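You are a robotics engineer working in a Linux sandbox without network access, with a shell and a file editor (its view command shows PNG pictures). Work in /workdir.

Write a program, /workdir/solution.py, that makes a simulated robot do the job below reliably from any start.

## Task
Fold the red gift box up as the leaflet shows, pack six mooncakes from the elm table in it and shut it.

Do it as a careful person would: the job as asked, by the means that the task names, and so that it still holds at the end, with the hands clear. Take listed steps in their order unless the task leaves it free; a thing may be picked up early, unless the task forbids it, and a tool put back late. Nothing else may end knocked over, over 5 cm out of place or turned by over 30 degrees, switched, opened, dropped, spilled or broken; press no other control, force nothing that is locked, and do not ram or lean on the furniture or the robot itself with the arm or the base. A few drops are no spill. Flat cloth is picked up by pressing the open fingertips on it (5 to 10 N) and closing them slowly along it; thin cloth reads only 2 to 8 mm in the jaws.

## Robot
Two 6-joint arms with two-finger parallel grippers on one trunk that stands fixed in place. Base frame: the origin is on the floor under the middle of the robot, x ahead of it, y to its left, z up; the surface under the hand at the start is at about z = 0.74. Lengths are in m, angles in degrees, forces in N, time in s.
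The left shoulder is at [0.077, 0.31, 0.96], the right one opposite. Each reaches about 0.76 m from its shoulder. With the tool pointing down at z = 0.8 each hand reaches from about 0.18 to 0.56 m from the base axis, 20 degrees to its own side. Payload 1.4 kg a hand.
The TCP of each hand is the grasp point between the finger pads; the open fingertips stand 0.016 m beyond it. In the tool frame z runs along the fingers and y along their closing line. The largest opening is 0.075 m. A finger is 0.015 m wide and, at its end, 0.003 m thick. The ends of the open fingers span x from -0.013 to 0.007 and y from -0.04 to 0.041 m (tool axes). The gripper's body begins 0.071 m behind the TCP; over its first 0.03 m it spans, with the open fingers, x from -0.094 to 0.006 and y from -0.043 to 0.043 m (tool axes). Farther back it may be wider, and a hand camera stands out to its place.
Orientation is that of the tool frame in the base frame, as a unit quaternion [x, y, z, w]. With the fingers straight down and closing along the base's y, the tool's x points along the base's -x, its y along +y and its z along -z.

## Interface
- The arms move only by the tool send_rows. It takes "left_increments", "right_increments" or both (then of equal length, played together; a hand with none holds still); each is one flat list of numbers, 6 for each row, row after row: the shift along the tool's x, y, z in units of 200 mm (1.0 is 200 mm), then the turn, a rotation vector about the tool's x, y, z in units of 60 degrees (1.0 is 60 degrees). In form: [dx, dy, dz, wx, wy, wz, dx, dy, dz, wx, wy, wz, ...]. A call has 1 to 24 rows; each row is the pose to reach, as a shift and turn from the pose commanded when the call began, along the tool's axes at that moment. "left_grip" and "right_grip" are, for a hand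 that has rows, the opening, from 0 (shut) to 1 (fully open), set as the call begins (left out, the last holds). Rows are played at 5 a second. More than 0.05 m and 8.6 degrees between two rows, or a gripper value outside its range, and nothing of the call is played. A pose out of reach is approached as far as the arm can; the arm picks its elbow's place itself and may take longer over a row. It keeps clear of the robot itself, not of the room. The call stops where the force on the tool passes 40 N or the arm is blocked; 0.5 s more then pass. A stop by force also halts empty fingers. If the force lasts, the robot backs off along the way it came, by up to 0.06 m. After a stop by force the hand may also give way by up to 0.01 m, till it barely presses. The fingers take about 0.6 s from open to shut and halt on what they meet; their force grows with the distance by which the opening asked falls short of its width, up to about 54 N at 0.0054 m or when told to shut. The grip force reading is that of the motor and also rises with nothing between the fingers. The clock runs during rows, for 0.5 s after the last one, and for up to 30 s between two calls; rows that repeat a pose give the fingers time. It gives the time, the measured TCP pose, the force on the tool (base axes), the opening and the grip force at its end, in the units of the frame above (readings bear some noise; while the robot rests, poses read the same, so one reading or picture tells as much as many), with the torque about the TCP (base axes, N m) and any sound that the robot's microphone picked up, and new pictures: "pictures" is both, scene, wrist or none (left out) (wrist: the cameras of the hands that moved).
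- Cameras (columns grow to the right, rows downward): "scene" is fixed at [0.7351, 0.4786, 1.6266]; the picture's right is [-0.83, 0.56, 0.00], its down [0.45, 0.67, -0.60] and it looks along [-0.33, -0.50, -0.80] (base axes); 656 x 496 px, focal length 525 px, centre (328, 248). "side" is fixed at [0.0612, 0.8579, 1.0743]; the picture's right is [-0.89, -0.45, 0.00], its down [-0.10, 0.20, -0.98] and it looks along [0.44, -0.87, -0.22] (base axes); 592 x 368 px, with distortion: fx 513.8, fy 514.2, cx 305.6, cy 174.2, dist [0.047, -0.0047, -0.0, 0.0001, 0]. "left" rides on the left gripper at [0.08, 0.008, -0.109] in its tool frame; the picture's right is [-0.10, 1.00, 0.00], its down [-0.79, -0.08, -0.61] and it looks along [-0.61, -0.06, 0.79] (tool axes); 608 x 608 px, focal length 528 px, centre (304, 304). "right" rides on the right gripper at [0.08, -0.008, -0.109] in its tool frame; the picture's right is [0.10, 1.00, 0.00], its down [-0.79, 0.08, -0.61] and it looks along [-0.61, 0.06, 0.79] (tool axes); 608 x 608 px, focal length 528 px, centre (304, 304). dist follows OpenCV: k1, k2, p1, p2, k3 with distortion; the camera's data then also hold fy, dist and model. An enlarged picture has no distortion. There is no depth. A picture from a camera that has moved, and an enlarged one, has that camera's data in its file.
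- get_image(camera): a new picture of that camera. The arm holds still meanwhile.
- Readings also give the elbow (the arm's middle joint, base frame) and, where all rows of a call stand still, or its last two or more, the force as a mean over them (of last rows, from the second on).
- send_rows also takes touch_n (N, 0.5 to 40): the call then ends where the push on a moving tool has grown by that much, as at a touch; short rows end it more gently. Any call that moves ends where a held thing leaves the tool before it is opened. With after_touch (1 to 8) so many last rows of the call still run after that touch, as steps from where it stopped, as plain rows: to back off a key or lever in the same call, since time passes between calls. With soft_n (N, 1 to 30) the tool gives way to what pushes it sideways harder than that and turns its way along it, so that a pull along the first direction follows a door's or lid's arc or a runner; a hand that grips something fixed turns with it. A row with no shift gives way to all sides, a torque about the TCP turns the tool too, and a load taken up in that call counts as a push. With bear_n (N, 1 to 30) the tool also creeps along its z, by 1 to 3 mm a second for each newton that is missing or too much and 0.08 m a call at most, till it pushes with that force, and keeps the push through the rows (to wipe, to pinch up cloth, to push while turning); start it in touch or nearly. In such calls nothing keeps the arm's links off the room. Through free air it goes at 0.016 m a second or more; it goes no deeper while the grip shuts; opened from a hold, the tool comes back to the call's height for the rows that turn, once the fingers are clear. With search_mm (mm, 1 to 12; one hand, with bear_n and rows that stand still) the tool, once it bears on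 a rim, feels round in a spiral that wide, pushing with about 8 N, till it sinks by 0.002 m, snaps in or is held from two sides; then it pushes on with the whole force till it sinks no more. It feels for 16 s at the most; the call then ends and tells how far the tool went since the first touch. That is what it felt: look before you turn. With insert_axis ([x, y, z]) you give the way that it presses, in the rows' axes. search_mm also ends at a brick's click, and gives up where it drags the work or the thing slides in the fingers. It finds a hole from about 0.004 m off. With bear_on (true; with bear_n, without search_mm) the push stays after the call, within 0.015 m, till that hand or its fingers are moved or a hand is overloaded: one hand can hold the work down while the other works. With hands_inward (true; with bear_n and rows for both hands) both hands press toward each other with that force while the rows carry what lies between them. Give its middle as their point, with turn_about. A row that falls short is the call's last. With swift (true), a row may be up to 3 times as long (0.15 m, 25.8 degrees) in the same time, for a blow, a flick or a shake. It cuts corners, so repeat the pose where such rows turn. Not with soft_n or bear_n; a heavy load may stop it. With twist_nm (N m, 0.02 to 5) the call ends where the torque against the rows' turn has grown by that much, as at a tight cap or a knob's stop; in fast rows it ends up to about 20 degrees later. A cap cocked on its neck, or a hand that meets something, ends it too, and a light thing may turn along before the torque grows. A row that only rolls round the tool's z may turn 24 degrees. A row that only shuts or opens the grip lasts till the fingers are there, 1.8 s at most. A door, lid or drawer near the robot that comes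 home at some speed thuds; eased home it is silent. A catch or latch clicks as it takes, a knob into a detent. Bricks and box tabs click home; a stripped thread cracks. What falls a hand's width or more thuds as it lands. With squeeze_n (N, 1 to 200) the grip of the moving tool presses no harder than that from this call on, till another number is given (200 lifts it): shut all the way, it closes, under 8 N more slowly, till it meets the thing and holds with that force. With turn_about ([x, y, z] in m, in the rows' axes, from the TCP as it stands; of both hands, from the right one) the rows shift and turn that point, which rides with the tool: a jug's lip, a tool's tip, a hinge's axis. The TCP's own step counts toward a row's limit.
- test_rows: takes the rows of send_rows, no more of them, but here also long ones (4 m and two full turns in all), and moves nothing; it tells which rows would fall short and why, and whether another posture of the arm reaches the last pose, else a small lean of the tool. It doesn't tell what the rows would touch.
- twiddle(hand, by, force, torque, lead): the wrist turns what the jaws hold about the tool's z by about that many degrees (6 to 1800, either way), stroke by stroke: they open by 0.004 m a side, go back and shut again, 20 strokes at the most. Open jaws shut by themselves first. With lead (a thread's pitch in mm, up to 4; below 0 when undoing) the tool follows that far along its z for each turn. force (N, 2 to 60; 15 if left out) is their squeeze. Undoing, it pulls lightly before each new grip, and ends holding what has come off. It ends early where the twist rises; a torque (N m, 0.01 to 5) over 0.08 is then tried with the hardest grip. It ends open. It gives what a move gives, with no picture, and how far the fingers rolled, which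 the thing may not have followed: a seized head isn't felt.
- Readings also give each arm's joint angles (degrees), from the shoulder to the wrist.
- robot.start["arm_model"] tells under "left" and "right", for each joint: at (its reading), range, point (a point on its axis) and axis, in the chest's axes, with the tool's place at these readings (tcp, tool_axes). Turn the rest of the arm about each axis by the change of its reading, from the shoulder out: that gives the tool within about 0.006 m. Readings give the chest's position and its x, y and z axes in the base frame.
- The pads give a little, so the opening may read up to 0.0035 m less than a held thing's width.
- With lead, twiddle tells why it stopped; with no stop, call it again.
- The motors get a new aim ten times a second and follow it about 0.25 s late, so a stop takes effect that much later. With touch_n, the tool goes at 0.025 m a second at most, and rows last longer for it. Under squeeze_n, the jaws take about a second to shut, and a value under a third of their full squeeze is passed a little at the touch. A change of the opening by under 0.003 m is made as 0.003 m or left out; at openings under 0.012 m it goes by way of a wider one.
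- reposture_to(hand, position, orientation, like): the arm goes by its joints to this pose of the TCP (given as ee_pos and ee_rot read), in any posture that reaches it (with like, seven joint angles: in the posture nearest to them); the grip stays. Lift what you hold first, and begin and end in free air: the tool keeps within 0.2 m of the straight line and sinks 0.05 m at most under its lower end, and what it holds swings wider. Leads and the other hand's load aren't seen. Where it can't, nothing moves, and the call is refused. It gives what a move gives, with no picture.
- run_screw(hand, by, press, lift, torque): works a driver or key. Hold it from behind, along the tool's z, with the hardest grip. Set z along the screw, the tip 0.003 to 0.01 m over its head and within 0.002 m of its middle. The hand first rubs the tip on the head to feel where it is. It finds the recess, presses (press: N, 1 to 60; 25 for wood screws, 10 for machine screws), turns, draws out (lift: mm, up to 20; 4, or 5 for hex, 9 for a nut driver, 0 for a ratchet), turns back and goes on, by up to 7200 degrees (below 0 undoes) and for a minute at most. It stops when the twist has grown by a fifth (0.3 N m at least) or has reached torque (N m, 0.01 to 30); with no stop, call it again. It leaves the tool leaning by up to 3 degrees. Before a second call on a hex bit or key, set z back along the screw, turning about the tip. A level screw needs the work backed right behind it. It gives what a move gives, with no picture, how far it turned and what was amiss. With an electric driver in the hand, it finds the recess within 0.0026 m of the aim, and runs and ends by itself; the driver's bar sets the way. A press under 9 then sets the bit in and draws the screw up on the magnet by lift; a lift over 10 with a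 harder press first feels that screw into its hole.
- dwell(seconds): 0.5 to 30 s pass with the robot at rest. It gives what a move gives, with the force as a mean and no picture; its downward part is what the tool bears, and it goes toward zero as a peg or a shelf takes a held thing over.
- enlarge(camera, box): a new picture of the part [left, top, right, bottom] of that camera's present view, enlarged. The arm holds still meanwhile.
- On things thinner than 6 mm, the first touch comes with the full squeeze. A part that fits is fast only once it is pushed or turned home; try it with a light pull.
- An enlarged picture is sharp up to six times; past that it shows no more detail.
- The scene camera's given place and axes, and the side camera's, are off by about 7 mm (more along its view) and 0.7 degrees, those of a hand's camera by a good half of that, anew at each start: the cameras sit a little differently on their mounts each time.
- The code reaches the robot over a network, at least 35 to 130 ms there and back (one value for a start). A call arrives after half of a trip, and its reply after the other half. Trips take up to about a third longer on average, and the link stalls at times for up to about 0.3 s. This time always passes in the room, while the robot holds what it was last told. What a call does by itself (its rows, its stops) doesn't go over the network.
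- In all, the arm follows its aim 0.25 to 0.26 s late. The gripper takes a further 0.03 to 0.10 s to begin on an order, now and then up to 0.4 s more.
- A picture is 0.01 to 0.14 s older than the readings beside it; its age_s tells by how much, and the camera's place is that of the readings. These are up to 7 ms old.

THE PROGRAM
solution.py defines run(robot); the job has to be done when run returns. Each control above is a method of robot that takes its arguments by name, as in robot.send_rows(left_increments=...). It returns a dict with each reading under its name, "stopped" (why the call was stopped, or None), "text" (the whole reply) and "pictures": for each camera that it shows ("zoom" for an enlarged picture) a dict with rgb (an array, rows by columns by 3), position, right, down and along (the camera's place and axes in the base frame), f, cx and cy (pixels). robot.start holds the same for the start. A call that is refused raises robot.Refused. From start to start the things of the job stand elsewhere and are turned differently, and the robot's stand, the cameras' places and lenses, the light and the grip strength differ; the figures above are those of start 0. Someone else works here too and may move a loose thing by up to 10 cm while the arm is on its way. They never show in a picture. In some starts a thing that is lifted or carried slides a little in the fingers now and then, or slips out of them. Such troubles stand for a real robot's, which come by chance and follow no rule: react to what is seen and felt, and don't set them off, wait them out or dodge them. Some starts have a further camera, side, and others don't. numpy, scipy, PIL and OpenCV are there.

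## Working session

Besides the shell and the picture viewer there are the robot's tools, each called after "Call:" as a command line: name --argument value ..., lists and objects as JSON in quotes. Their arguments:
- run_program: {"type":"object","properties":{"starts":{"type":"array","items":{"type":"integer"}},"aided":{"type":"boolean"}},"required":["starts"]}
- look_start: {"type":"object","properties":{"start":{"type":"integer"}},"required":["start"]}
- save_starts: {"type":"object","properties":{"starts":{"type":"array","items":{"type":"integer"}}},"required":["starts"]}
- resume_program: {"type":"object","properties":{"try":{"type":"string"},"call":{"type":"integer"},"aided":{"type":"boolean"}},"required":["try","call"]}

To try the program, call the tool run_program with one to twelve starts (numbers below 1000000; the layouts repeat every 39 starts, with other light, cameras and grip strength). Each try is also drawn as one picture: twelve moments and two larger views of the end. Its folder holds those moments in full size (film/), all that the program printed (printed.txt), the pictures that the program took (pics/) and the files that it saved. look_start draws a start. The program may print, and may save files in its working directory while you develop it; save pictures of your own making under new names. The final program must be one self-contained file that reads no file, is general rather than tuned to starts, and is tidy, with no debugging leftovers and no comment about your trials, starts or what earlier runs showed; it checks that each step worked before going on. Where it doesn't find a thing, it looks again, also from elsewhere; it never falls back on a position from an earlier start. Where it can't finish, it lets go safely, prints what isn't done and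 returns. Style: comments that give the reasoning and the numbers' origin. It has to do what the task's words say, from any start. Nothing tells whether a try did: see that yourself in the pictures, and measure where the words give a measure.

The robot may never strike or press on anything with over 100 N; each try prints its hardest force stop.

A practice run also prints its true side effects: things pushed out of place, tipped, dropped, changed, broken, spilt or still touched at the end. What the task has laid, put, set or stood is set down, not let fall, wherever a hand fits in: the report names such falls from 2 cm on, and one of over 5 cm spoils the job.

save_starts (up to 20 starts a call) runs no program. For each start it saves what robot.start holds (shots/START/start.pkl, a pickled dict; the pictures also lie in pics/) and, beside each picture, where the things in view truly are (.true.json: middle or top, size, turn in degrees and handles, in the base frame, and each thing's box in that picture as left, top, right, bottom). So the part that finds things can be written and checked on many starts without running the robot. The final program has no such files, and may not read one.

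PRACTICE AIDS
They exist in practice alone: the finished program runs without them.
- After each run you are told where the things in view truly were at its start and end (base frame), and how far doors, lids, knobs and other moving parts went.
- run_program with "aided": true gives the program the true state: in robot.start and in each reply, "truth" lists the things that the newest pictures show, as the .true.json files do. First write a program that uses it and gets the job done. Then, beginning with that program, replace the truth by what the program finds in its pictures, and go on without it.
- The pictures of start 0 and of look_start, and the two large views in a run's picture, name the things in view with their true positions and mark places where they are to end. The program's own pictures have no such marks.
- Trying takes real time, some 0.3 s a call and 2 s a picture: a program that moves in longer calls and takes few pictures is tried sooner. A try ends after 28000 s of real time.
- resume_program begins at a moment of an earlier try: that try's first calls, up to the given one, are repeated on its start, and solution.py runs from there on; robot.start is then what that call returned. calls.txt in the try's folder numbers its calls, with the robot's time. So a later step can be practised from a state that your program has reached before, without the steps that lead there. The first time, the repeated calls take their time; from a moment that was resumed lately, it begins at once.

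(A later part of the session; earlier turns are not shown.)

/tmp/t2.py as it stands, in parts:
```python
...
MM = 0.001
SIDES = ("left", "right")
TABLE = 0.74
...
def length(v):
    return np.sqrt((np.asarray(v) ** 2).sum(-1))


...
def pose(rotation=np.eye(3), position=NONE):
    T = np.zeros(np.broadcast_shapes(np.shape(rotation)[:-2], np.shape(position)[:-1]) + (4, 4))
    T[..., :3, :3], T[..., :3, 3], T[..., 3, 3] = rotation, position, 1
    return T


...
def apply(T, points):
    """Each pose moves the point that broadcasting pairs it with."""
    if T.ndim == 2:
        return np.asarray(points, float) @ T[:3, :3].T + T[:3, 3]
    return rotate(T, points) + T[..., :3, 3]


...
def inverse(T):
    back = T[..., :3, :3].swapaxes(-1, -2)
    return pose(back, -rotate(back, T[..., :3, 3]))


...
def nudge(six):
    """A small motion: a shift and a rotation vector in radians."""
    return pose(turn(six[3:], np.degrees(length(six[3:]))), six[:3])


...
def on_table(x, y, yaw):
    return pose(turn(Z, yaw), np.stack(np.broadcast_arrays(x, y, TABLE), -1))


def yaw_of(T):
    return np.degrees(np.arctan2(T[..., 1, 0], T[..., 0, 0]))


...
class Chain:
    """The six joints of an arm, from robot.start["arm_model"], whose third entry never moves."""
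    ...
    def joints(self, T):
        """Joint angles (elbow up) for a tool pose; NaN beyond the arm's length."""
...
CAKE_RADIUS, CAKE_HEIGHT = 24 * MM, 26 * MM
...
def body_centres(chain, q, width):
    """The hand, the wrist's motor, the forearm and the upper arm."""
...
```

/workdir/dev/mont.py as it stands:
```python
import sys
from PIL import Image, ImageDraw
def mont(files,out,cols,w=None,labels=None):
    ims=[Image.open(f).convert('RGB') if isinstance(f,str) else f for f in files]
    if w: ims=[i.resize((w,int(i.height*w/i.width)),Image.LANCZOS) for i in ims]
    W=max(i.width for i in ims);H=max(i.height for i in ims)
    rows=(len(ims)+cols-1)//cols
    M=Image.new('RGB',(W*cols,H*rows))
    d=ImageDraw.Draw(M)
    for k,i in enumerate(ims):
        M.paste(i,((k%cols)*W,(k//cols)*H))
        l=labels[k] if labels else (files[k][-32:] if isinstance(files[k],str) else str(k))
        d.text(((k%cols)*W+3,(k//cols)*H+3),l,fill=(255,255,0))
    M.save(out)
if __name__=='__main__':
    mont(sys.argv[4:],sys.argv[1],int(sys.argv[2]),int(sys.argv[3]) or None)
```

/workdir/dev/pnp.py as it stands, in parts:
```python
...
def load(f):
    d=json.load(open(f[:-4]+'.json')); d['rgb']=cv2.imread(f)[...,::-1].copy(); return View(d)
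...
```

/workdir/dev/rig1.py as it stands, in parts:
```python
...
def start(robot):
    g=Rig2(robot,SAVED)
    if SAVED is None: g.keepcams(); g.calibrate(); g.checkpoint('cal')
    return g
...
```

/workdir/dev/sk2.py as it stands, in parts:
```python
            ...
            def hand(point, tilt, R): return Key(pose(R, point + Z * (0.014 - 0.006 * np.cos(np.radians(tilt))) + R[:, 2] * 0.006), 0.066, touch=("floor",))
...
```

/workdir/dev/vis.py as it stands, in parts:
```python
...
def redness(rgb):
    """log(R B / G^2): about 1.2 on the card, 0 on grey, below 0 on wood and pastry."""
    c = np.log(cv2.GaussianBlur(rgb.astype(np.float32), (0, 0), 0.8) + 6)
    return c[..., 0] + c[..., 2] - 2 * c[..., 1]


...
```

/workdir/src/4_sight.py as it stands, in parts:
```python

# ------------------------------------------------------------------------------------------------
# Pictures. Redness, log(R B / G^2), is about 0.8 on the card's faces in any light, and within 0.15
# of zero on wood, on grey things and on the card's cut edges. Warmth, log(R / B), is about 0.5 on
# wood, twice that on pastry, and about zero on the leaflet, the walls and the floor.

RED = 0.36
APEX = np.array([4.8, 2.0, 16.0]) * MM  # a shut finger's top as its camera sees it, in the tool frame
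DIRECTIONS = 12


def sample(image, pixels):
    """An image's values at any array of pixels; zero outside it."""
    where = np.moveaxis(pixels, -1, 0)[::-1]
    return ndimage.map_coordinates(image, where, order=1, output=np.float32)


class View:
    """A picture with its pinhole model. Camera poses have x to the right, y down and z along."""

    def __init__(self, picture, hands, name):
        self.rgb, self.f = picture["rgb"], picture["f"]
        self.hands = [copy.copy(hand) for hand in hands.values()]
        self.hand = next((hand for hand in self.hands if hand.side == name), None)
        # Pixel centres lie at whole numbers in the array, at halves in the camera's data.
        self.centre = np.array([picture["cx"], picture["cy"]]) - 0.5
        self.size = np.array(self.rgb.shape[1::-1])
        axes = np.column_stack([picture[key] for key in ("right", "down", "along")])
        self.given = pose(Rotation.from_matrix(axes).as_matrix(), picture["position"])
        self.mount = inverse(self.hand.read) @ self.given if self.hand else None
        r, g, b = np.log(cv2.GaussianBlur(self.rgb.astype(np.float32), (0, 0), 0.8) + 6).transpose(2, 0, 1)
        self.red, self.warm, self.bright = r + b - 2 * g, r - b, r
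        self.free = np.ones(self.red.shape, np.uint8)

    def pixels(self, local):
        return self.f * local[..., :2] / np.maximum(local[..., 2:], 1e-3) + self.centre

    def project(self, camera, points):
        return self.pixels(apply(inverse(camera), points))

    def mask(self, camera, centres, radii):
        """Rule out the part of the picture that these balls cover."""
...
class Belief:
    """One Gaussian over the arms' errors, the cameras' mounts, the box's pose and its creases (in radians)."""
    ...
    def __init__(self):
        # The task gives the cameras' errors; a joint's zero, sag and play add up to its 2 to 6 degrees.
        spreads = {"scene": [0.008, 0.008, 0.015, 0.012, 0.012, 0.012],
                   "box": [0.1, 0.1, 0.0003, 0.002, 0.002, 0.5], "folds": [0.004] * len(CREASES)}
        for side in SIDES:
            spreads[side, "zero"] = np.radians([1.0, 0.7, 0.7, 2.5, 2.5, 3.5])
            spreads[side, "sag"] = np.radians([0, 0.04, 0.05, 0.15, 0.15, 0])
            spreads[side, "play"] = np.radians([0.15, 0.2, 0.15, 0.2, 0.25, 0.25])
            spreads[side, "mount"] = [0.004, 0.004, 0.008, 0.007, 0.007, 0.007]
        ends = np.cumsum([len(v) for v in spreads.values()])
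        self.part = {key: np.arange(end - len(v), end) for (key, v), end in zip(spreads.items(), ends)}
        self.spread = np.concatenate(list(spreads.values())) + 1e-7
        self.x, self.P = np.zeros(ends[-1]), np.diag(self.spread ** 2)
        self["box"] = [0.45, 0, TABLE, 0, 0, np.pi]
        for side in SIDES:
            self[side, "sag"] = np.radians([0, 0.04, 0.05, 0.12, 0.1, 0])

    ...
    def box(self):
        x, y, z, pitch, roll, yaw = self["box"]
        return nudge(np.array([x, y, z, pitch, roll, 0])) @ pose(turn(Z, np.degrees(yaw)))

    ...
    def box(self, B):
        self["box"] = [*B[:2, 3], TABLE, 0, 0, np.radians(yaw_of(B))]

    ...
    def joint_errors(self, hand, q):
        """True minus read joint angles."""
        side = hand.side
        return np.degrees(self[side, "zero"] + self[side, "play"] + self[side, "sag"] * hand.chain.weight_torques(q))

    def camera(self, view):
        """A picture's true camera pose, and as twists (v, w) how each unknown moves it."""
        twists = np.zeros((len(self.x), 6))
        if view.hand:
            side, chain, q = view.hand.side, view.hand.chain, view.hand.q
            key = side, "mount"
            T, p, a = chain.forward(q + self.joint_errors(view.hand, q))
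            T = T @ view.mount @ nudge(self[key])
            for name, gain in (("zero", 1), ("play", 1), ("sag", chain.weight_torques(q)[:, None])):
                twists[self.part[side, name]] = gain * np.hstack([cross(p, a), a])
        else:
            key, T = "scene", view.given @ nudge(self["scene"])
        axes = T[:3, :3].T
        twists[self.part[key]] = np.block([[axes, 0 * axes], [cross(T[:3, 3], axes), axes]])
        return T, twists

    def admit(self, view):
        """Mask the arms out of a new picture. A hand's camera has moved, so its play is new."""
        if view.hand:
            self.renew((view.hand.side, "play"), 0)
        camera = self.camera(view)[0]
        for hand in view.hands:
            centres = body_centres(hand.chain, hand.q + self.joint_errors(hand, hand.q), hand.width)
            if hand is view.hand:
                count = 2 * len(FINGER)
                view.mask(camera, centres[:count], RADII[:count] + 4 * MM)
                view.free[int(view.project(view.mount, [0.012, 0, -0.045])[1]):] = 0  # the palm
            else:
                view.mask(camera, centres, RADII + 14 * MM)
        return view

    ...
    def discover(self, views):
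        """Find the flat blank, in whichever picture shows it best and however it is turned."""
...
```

```bash
cd /workdir/src && python3 - <<'E'
s=open('4_sight.py').read()
s=s.replace('''            spreads[side, "mount"] =''','''            spreads[side, "base"] = [0.005, 0.005, 0.002, 0.004, 0.006, 0]
            spreads[side, "mount"] =''')
s=s.replace('''            T = T @ view.mount @ nudge(self[key])
''','''            T = nudge(self[side, "base"]) @ T @ view.mount @ nudge(self[key])
            twists[self.part[side, "base"]] = np.eye(6)
''')
s=s.replace('''            centres = body_centres(hand.chain, hand.q + self.joint_errors(hand, hand.q), hand.width)
''','''            centres = body_centres(hand.chain, hand.q + self.joint_errors(hand, hand.q), hand.width)
            centres = apply(nudge(self[hand.side, "base"]), centres)
''')
s+='''

# ------------------------------------------------------------------------------------------------
# The table from above: pictures are laid onto a level grid of cells.

CELL = 2 * MM
CELLS = np.stack(np.meshgrid(np.arange(0.1, 0.8, CELL), np.arange(-0.64, 0.52, CELL), indexing="ij"), -1)


def from_above(belief, view, height):
    """For each cell at a height: whether the picture shows it, its warmth over the wood's, and its redness."""
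    pixels = view.project(belief.camera(view)[0], np.dstack([CELLS, np.full(CELLS.shape[:2], height)]))
    pixels = np.clip(pixels, -9, 9999).astype(np.float32)
    free, warm, red = (cv2.remap(image, pixels, None, cv2.INTER_LINEAR) for image in (view.free, view.warm, view.red))
    wood = view.warm[(view.red < 0.05) & (view.warm > 0.25) & (view.free > 0)]
    return free > 0, warm - (np.median(wood) if len(wood) > 500 else 0.55), red


def disc_mean(image, radius):
    reach = np.arange(-int(radius / CELL), int(radius / CELL) + 1) * CELL
    disc = (np.hypot(*np.meshgrid(reach, reach)) <= radius).astype(np.float32)
    return cv2.filter2D(image.astype(np.float32), -1, disc / disc.sum())


def find_cakes(belief, view):
    """Round patches of a cake's size that are warmer than the wood and whose warmth varies with the pattern."""
    free, warm, red = from_above(belief, view, TABLE + CAKE_HEIGHT / 2)
    pastry = free & (warm > 0.17) & (red < RED)
    inner, outer = disc_mean(pastry, 22 * MM), disc_mean(pastry, 44 * MM)
    mottled = disc_mean(abs(warm - cv2.GaussianBlur(warm, (0, 0), 3)) * pastry, 22 * MM)
    likeness = cv2.GaussianBlur(inner - 0.5 * outer, (0, 0), 1)
    peaks = ((likeness == ndimage.maximum_filter(likeness, 17)) & (inner > 0.72) & (inner - outer > 0.25)
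             & (mottled > 0.045) & (disc_mean(free, 28 * MM) > 0.95))
    cakes, points = [], CELLS[pastry]
    for cake in CELLS[peaks]:
        # Seen aslant a cake is an oblong, whose middle is the cake's at half its height.
        for _ in range(3):
            cake = points[length(points - cake) < 32 * MM].mean(0)
        if all(length(cake - other) > 35 * MM for other in cakes):
            cakes.append(cake)
    return cakes


class Room:
    """The table's near edge, its right end (a wall stands there), the leaflet's foot, and the cakes."""

    def __init__(self):
        self.edge, self.end, self.leaflet, self.cakes = 0.15, -0.43, [], np.zeros((0, 2))

    def survey(self, belief, views):
        """Nothing makes a cell look like the table but the table, so one picture's word is enough."""
        seen = table = np.zeros(CELLS.shape[:2], bool)
        for view in views:
            free, warm, _ = from_above(belief, view, TABLE)
            seen, table = seen | free, table | (free & (warm > -0.25))
        (x, y), (box_x, box_y) = np.moveaxis(CELLS, -1, 0), belief.box[:2, 3]

        def border(values, where, start):
            """Coming from a start on the table, the last value at which the table shows."""
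            lines = np.unique(values[where & (values <= start)])[::-1]
            shown = np.array([table[line].sum() > 0.5 * seen[line].sum() > 5
                              for line in (where & (values == value) for value in lines[::3])])
            return lines[::3][np.flatnonzero(ndimage.binary_opening(shown, np.ones(4)))[-1]]

        self.edge = border(x, abs(y - box_y) < 0.25, box_x)
        self.end = min(border(y, abs(x - self.edge - 0.15) < 0.12, box_y), self.end)
        standing = seen & ~table & (x > self.edge + 0.25) & (y > self.end + 0.04)
        self.leaflet = CELLS[disc_mean(standing, 14 * MM) > 0.9]
        return seen, table
'''
open('4_sight.py','w').write(s)
E
cat > /tmp/t.py <<'E'
import pickle,time,sys,json
sys.path.insert(0,'/workdir/dev')
from mont import mont
from PIL import Image
class H: pass
ims=[];lab=[]
for n in range(39):
    s=pickle.load(open('/workdir/shots/%d/start.pkl'%n,'rb')); t=json.load(open('/workdir/shots/%d/pics/000_scene.true.json'%n))['things']
    chest=pose(np.array(s['chest axes']).T,s['chest position']); hands={}
    for side in SIDES:
        h=H(); h.side=side; h.chain=Chain(s['arm_model'][side],chest); hands[side]=h
        h.read=pose(Rotation.from_quat(s[side+'_ee_rot']).as_matrix(),s[side+'_ee_pos']); h.q=h.chain.joints(h.read); h.width=.075
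    b=Belief(); tb=[x for x in t if x['name']=='red gift box'][0]; TB=on_table(*tb['centre'][:2],tb['yaw'])
    V=[b.admit(View(s['pictures'][c],hands,c)) for c in ('scene','left','right')]
    sh=b.discover(V); e=inverse(TB)@b.box
    tc=np.array([x['centre'][:2] for x in t if x['name']=='mooncake'])
    found=[find_cakes(b,v) for v in V]
    o=[]
    for f in found:
        d=cdist(np.reshape(f,(-1,2)),tc).min(1) if f else np.zeros(0); o.append('%d/%d'%((d<.045).sum(),(d>=.045).sum()))
    r=Room(); seen,table=r.survey(b,V)
    print(n,round(sh,2),(e[:2,3]*1000).round(),yaw_of(e).round(),o,'edge %.3f end %.3f'%(r.edge,r.end),'foot',r.leaflet[:,0].min().round(3) if len(r.leaflet) else None, 'reach',np.sort(np.hypot(tc[:,0]-.06,abs(tc[:,1])-.3))[-2:].round(2))
    im=np.dstack([table*200,seen*120,seen*120]).astype(np.uint8)
    for p in r.leaflet: im[int(round((p[0]-.1)/CELL)),int(round((p[1]+.64)/CELL))]=(255,255,255)
    for c in tc: cv2.circle(im,(int((c[1]+.64)/CELL),int((c[0]-.1)/CELL)),12,(0,0,0),2)
    for f in found:
        for c in f: cv2.circle(im,(int((c[1]+.64)/CELL),int((c[0]-.1)/CELL)),7,(255,255,0),-1)
    im[int((r.edge-.1)/CELL)]=255; im[:,int((r.end+.64)/CELL)]=255
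    ims.append(Image.fromarray(im[::-1,::-1].copy())); lab.append(str(n))
mont(ims,'/workdir/view/a.png',6,330,lab)
E
cat [1234]*.py /tmp/t.py > /tmp/t2.py && timeout 500 python3 /tmp/t2.py
```

```text
0 0.82 [-2.  5.] -0.0 ['6/0', '0/1', '1/0'] edge 0.266 end -0.532 foot 0.66 reach [0.54 0.55]
1 0.79 [-13.  11.] -0.0 ['6/0', '1/0', '1/0'] edge 0.310 end -0.430 foot 0.788 reach [0.6  0.62]
2 0.76 [0. 6.] -0.0 ['5/0', '1/0', '0/0'] edge 0.270 end -0.528 foot 0.668 reach [0.51 0.54]
3 0.79 [13. 10.] 1.0 ['5/0', '1/0', '0/0'] edge 0.156 end -0.540 foot 0.53 reach [0.43 0.49]
4 0.73 [2. 1.] 1.0 ['6/2', '1/0', '0/0'] edge 0.178 end -0.524 foot 0.536 reach [0.35 0.41]
5 0.73 [-22.  -4.] 0.0 ['6/1', '1/0', '1/0'] edge 0.306 end -0.462 foot 0.752 reach [0.53 0.61]
6 0.71 [12. 19.] 0.0 ['5/1', '1/1', '0/0'] edge 0.258 end -0.514 foot 0.73 reach [0.56 0.59]
7 0.77 [0. 9.] -0.0 ['3/0', '0/0', '1/0'] edge 0.202 end -0.580 foot 0.62 reach [0.43 0.44]
8 0.75 [-10.  21.] -1.0 ['6/0', '0/0', '0/0'] edge 0.312 end -0.454 foot 0.708 reach [0.66 0.68]
9 0.77 [1. 3.] 1.0 ['6/0', '1/0', '1/0'] edge 0.264 end -0.472 foot 0.674 reach [0.54 0.55]
10 0.79 [ 7. 16.] 0.0 ['6/0', '0/0', '0/0'] edge 0.266 end -0.494 foot 0.664 reach [0.53 0.56]
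11 0.74 [6. 4.] -1.0 ['2/0', '0/0', '0/0'] edge 0.306 end -0.524 foot 0.704 reach [0.52 0.66]
12 0.77 [-10.  -4.] -0.0 ['6/0', '0/0', '0/0'] edge 0.350 end -0.430 foot 0.782 reach [0.62 0.7 ]
13 0.79 [-4.  3.] 1.0 ['6/0', '1/0', '1/0'] edge 0.214 end -0.486 foot 0.62 reach [0.44 0.48]
14 0.8 [-6.  7.] 1.0 ['6/1', '0/0', '0/0'] edge 0.274 end -0.486 foot 0.666 reach [0.51 0.54]
15 0.79 [-28. -14.] 1.0 ['5/0', '0/0', '2/0'] edge 0.260 end -0.590 foot 0.692 reach [0.5  0.53]
16 0.61 [ 13. -21.] 1.0 ['3/2', '1/0', '0/0'] edge 0.260 end -0.432 foot 0.65 reach [0.41 0.54]
17 0.8 [-2.  9.] -0.0 ['6/0', '0/0', '0/0'] edge 0.260 end -0.436 foot 0.672 reach [0.54 0.62]
18 0.75 [10. -5.] -1.0 ['3/0', '0/1', '0/0'] edge 0.252 end -0.502 foot 0.712 reach [0.61 0.61]
19 0.74 [-6. -0.] -0.0 ['3/0', '1/0', '1/0'] edge 0.236 end -0.430 foot 0.688 reach [0.49 0.59]
20 0.71 [11. 10.] 2.0 ['3/3', '0/0', '1/0'] edge 0.276 end -0.430 foot 0.708 reach [0.59 0.61]
21 0.74 [-4. -7.] -1.0 ['6/0', '0/0', '1/0'] edge 0.278 end -0.460 foot 0.684 reach [0.55 0.55]
22 0.79 [0. 9.] -0.0 ['4/0', '1/0', '1/0'] edge 0.272 end -0.430 foot 0.728 reach [0.51 0.54]
23 0.82 [14.  8.] -1.0 ['5/0', '2/0', '1/0'] edge 0.224 end -0.444 foot 0.612 reach [0.48 0.54]
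24 0.77 [-8.  3.] 1.0 ['3/0', '0/0', '0/0'] edge 0.302 end -0.528 foot 0.714 reach [0.58 0.59]
25 0.8 [5. 1.] 0.0 ['5/0', '1/0', '0/0'] edge 0.264 end -0.468 foot 0.698 reach [0.52 0.54]
26 0.78 [-11.   8.] 0.0 ['6/0', '1/0', '0/0'] edge 0.264 end -0.532 foot 0.694 reach [0.58 0.62]
27 0.69 [6. 0.] -0.0 ['3/0', '0/0', '0/0'] edge 0.262 end -0.430 foot 0.676 reach [0.44 0.56]
28 0.73 [-6. -3.] 1.0 ['6/0', '1/0', '0/0'] edge 0.228 end -0.512 foot 0.674 reach [0.46 0.59]
29 0.7 [ 6. -3.] -0.0 ['6/1', '0/1', '1/0'] edge 0.264 end -0.504 foot 0.702 reach [0.5  0.51]
30 0.6 [20. 11.] 0.0 ['3/1', '0/1', '2/0'] edge 0.204 end -0.524 foot 0.582 reach [0.5  0.58]
31 0.79 [17. -5.] -0.0 ['6/0', '1/0', '0/0'] edge 0.254 end -0.478 foot 0.64 reach [0.54 0.57]
32 0.71 [  3. -16.] 0.0 ['6/0', '1/0', '1/0'] edge 0.268 end -0.446 foot 0.696 reach [0.59 0.6 ]
33 0.82 [ 4. -7.] -0.0 ['6/0', '0/1', '1/0'] edge 0.220 end -0.516 foot 0.684 reach [0.51 0.55]
34 0.74 [-1.  9.] 0.0 ['5/1', '0/0', '0/0'] edge 0.176 end -0.482 foot 0.552 reach [0.4  0.41]
35 0.76 [  4. -14.] 0.0 ['6/0', '1/0', '0/0'] edge 0.220 end -0.500 foot 0.484 reach [0.45 0.46]
36 0.77 [6. 8.] 0.0 ['3/0', '0/0', '0/0'] edge 0.300 end -0.440 foot 0.734 reach [0.6  0.62]
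37 0.75 [19. 22.] -1.0 ['3/3', '0/0', '0/0'] edge 0.204 end -0.520 foot 0.6 reach [0.49 0.52]
38 0.75 [-2.  0.] -0.0 ['2/0', '0/0', '1/0'] edge 0.212 end -0.490 foot 0.64 reach [0.47 0.49]
```

View /workdir/view/a.png

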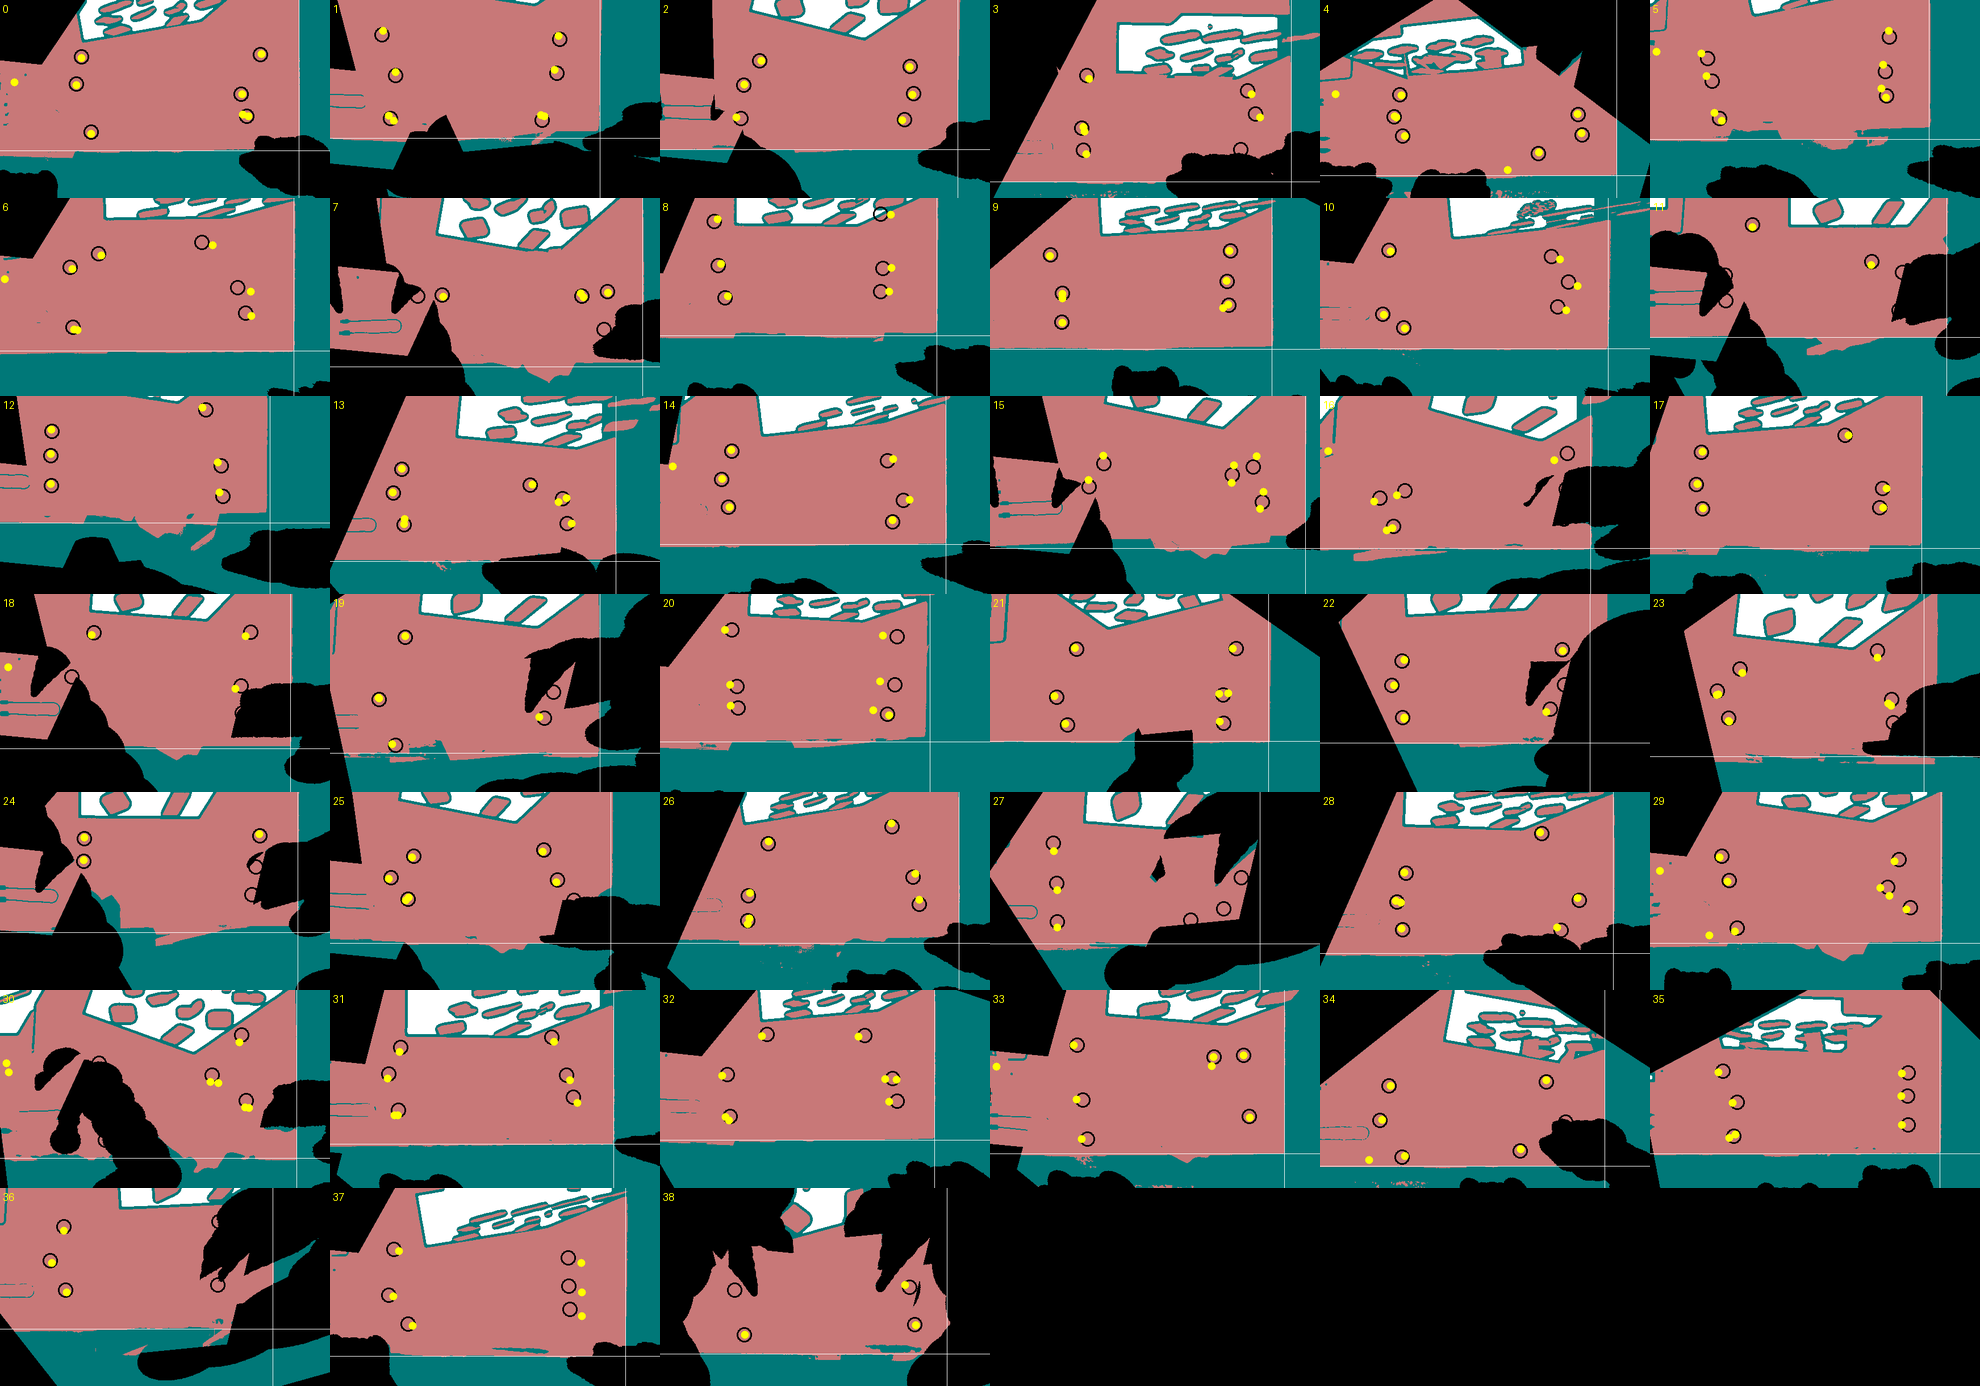

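```bash
cd /workdir; ls; ls src dev; wc -l src/*.py dev/*.py | tail -100
```

```text
dev
pics
runs
shots
solution.py
src
start0
view
dev:
apex.py
ba.py
core.py
dog.py
e1.py
e10.py
e11.py
e12.py
e13.py
e14.py
e15.py
e16.py
e17.py
e18.py
e19.py
e2.py
e20.py
e21.py
e22.py
e23.py
e24.py
e25.py
e26.py
e27.py
e28.py
e29.py
e3.py
e30.py
e31.py
e32.py
e33.py
e34.py
e35.py
e36.py
e37.py
e38.py
e39.py
e4.py
e40.py
e41.py
e42.py
e43.py
e44.py
e45.py
e46.py
e47.py
e48.py
e49.py
e5.py
e50.py
e51.py
e52.py
e53.py
e54.py
e55.py
e6.py
e7.py
e8.py
e9.py
est.py
fitcol.py
fitcol2.py
fitcol3.py
flat.py
geo.py
kin.py
lag.py
last.sh
leaf.py
mk.sh
mock0.py
model.py
mont.py
off.py
plot.py
pnp.py
rect.py
rig0.py
rig1.py
rig2.py
shape.py
sk.py
sk2.py
sk_old.py
sk_pinch.py
stiff.py
stiff2.py
study.py
study.txt
t1.py
tab.py
tabz.py
top.py
vis.py
x.sh
y.sh

src:
1_math.py
2_carton.py
3_body.py
4_sight.py
   186 src/1_math.py
   106 src/2_carton.py
    68 src/3_body.py
   491 src/4_sight.py
    15 dev/apex.py
    27 dev/ba.py
   183 dev/core.py
     9 dev/dog.py
    21 dev/e1.py
    25 dev/e10.py
    14 dev/e11.py
    26 dev/e12.py
    22 dev/e13.py
    22 dev/e14.py
    24 dev/e15.py
    21 dev/e16.py
    14 dev/e17.py
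    29 dev/e18.py
     8 dev/e19.py
    19 dev/e2.py
     7 dev/e20.py
    17 dev/e21.py
     4 dev/e22.py
    17 dev/e23.py
    20 dev/e24.py
    16 dev/e25.py
     6 dev/e26.py
    12 dev/e27.py
     6 dev/e28.py
    21 dev/e29.py
    22 dev/e3.py
     5 dev/e30.py
    24 dev/e31.py
     6 dev/e32.py
    10 dev/e33.py
    19 dev/e34.py
    15 dev/e35.py
    18 dev/e36.py
    10 dev/e37.py
    28 dev/e38.py
    38 dev/e39.py
    19 dev/e4.py
    37 dev/e40.py
    10 dev/e41.py
    15 dev/e42.py
    12 dev/e43.py
    16 dev/e44.py
    14 dev/e45.py
    15 dev/e46.py
    33 dev/e47.py
    16 dev/e48.py
    19 dev/e49.py
    16 dev/e5.py
     7 dev/e50.py
    33 dev/e51.py
    39 dev/e52.py
    38 dev/e53.py
    11 dev/e54.py
    29 dev/e55.py
    14 dev/e6.py
    10 dev/e7.py
    14 dev/e8.py
    20 dev/e9.py
   126 dev/est.py
    14 dev/fitcol.py
    54 dev/fitcol2.py
    21 dev/fitcol3.py
    47 dev/flat.py
    23 dev/geo.py
    35 dev/kin.py
    37 dev/lag.py
    19 dev/leaf.py
    13 dev/mock0.py
    90 dev/model.py
    16 dev/mont.py
    10 dev/off.py
    16 dev/plot.py
    67 dev/pnp.py
    16 dev/rect.py
    84 dev/rig0.py
    95 dev/rig1.py
   224 dev/rig2.py
    77 dev/shape.py
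   397 dev/sk.py
   214 dev/sk2.py
   131 dev/sk_old.py
   176 dev/sk_pinch.py
    23 dev/stiff.py
    20 dev/stiff2.py
    43 dev/study.py
    20 dev/t1.py
    13 dev/tab.py
    12 dev/tabz.py
    11 dev/top.py
    61 dev/vis.py
  4293 total
```

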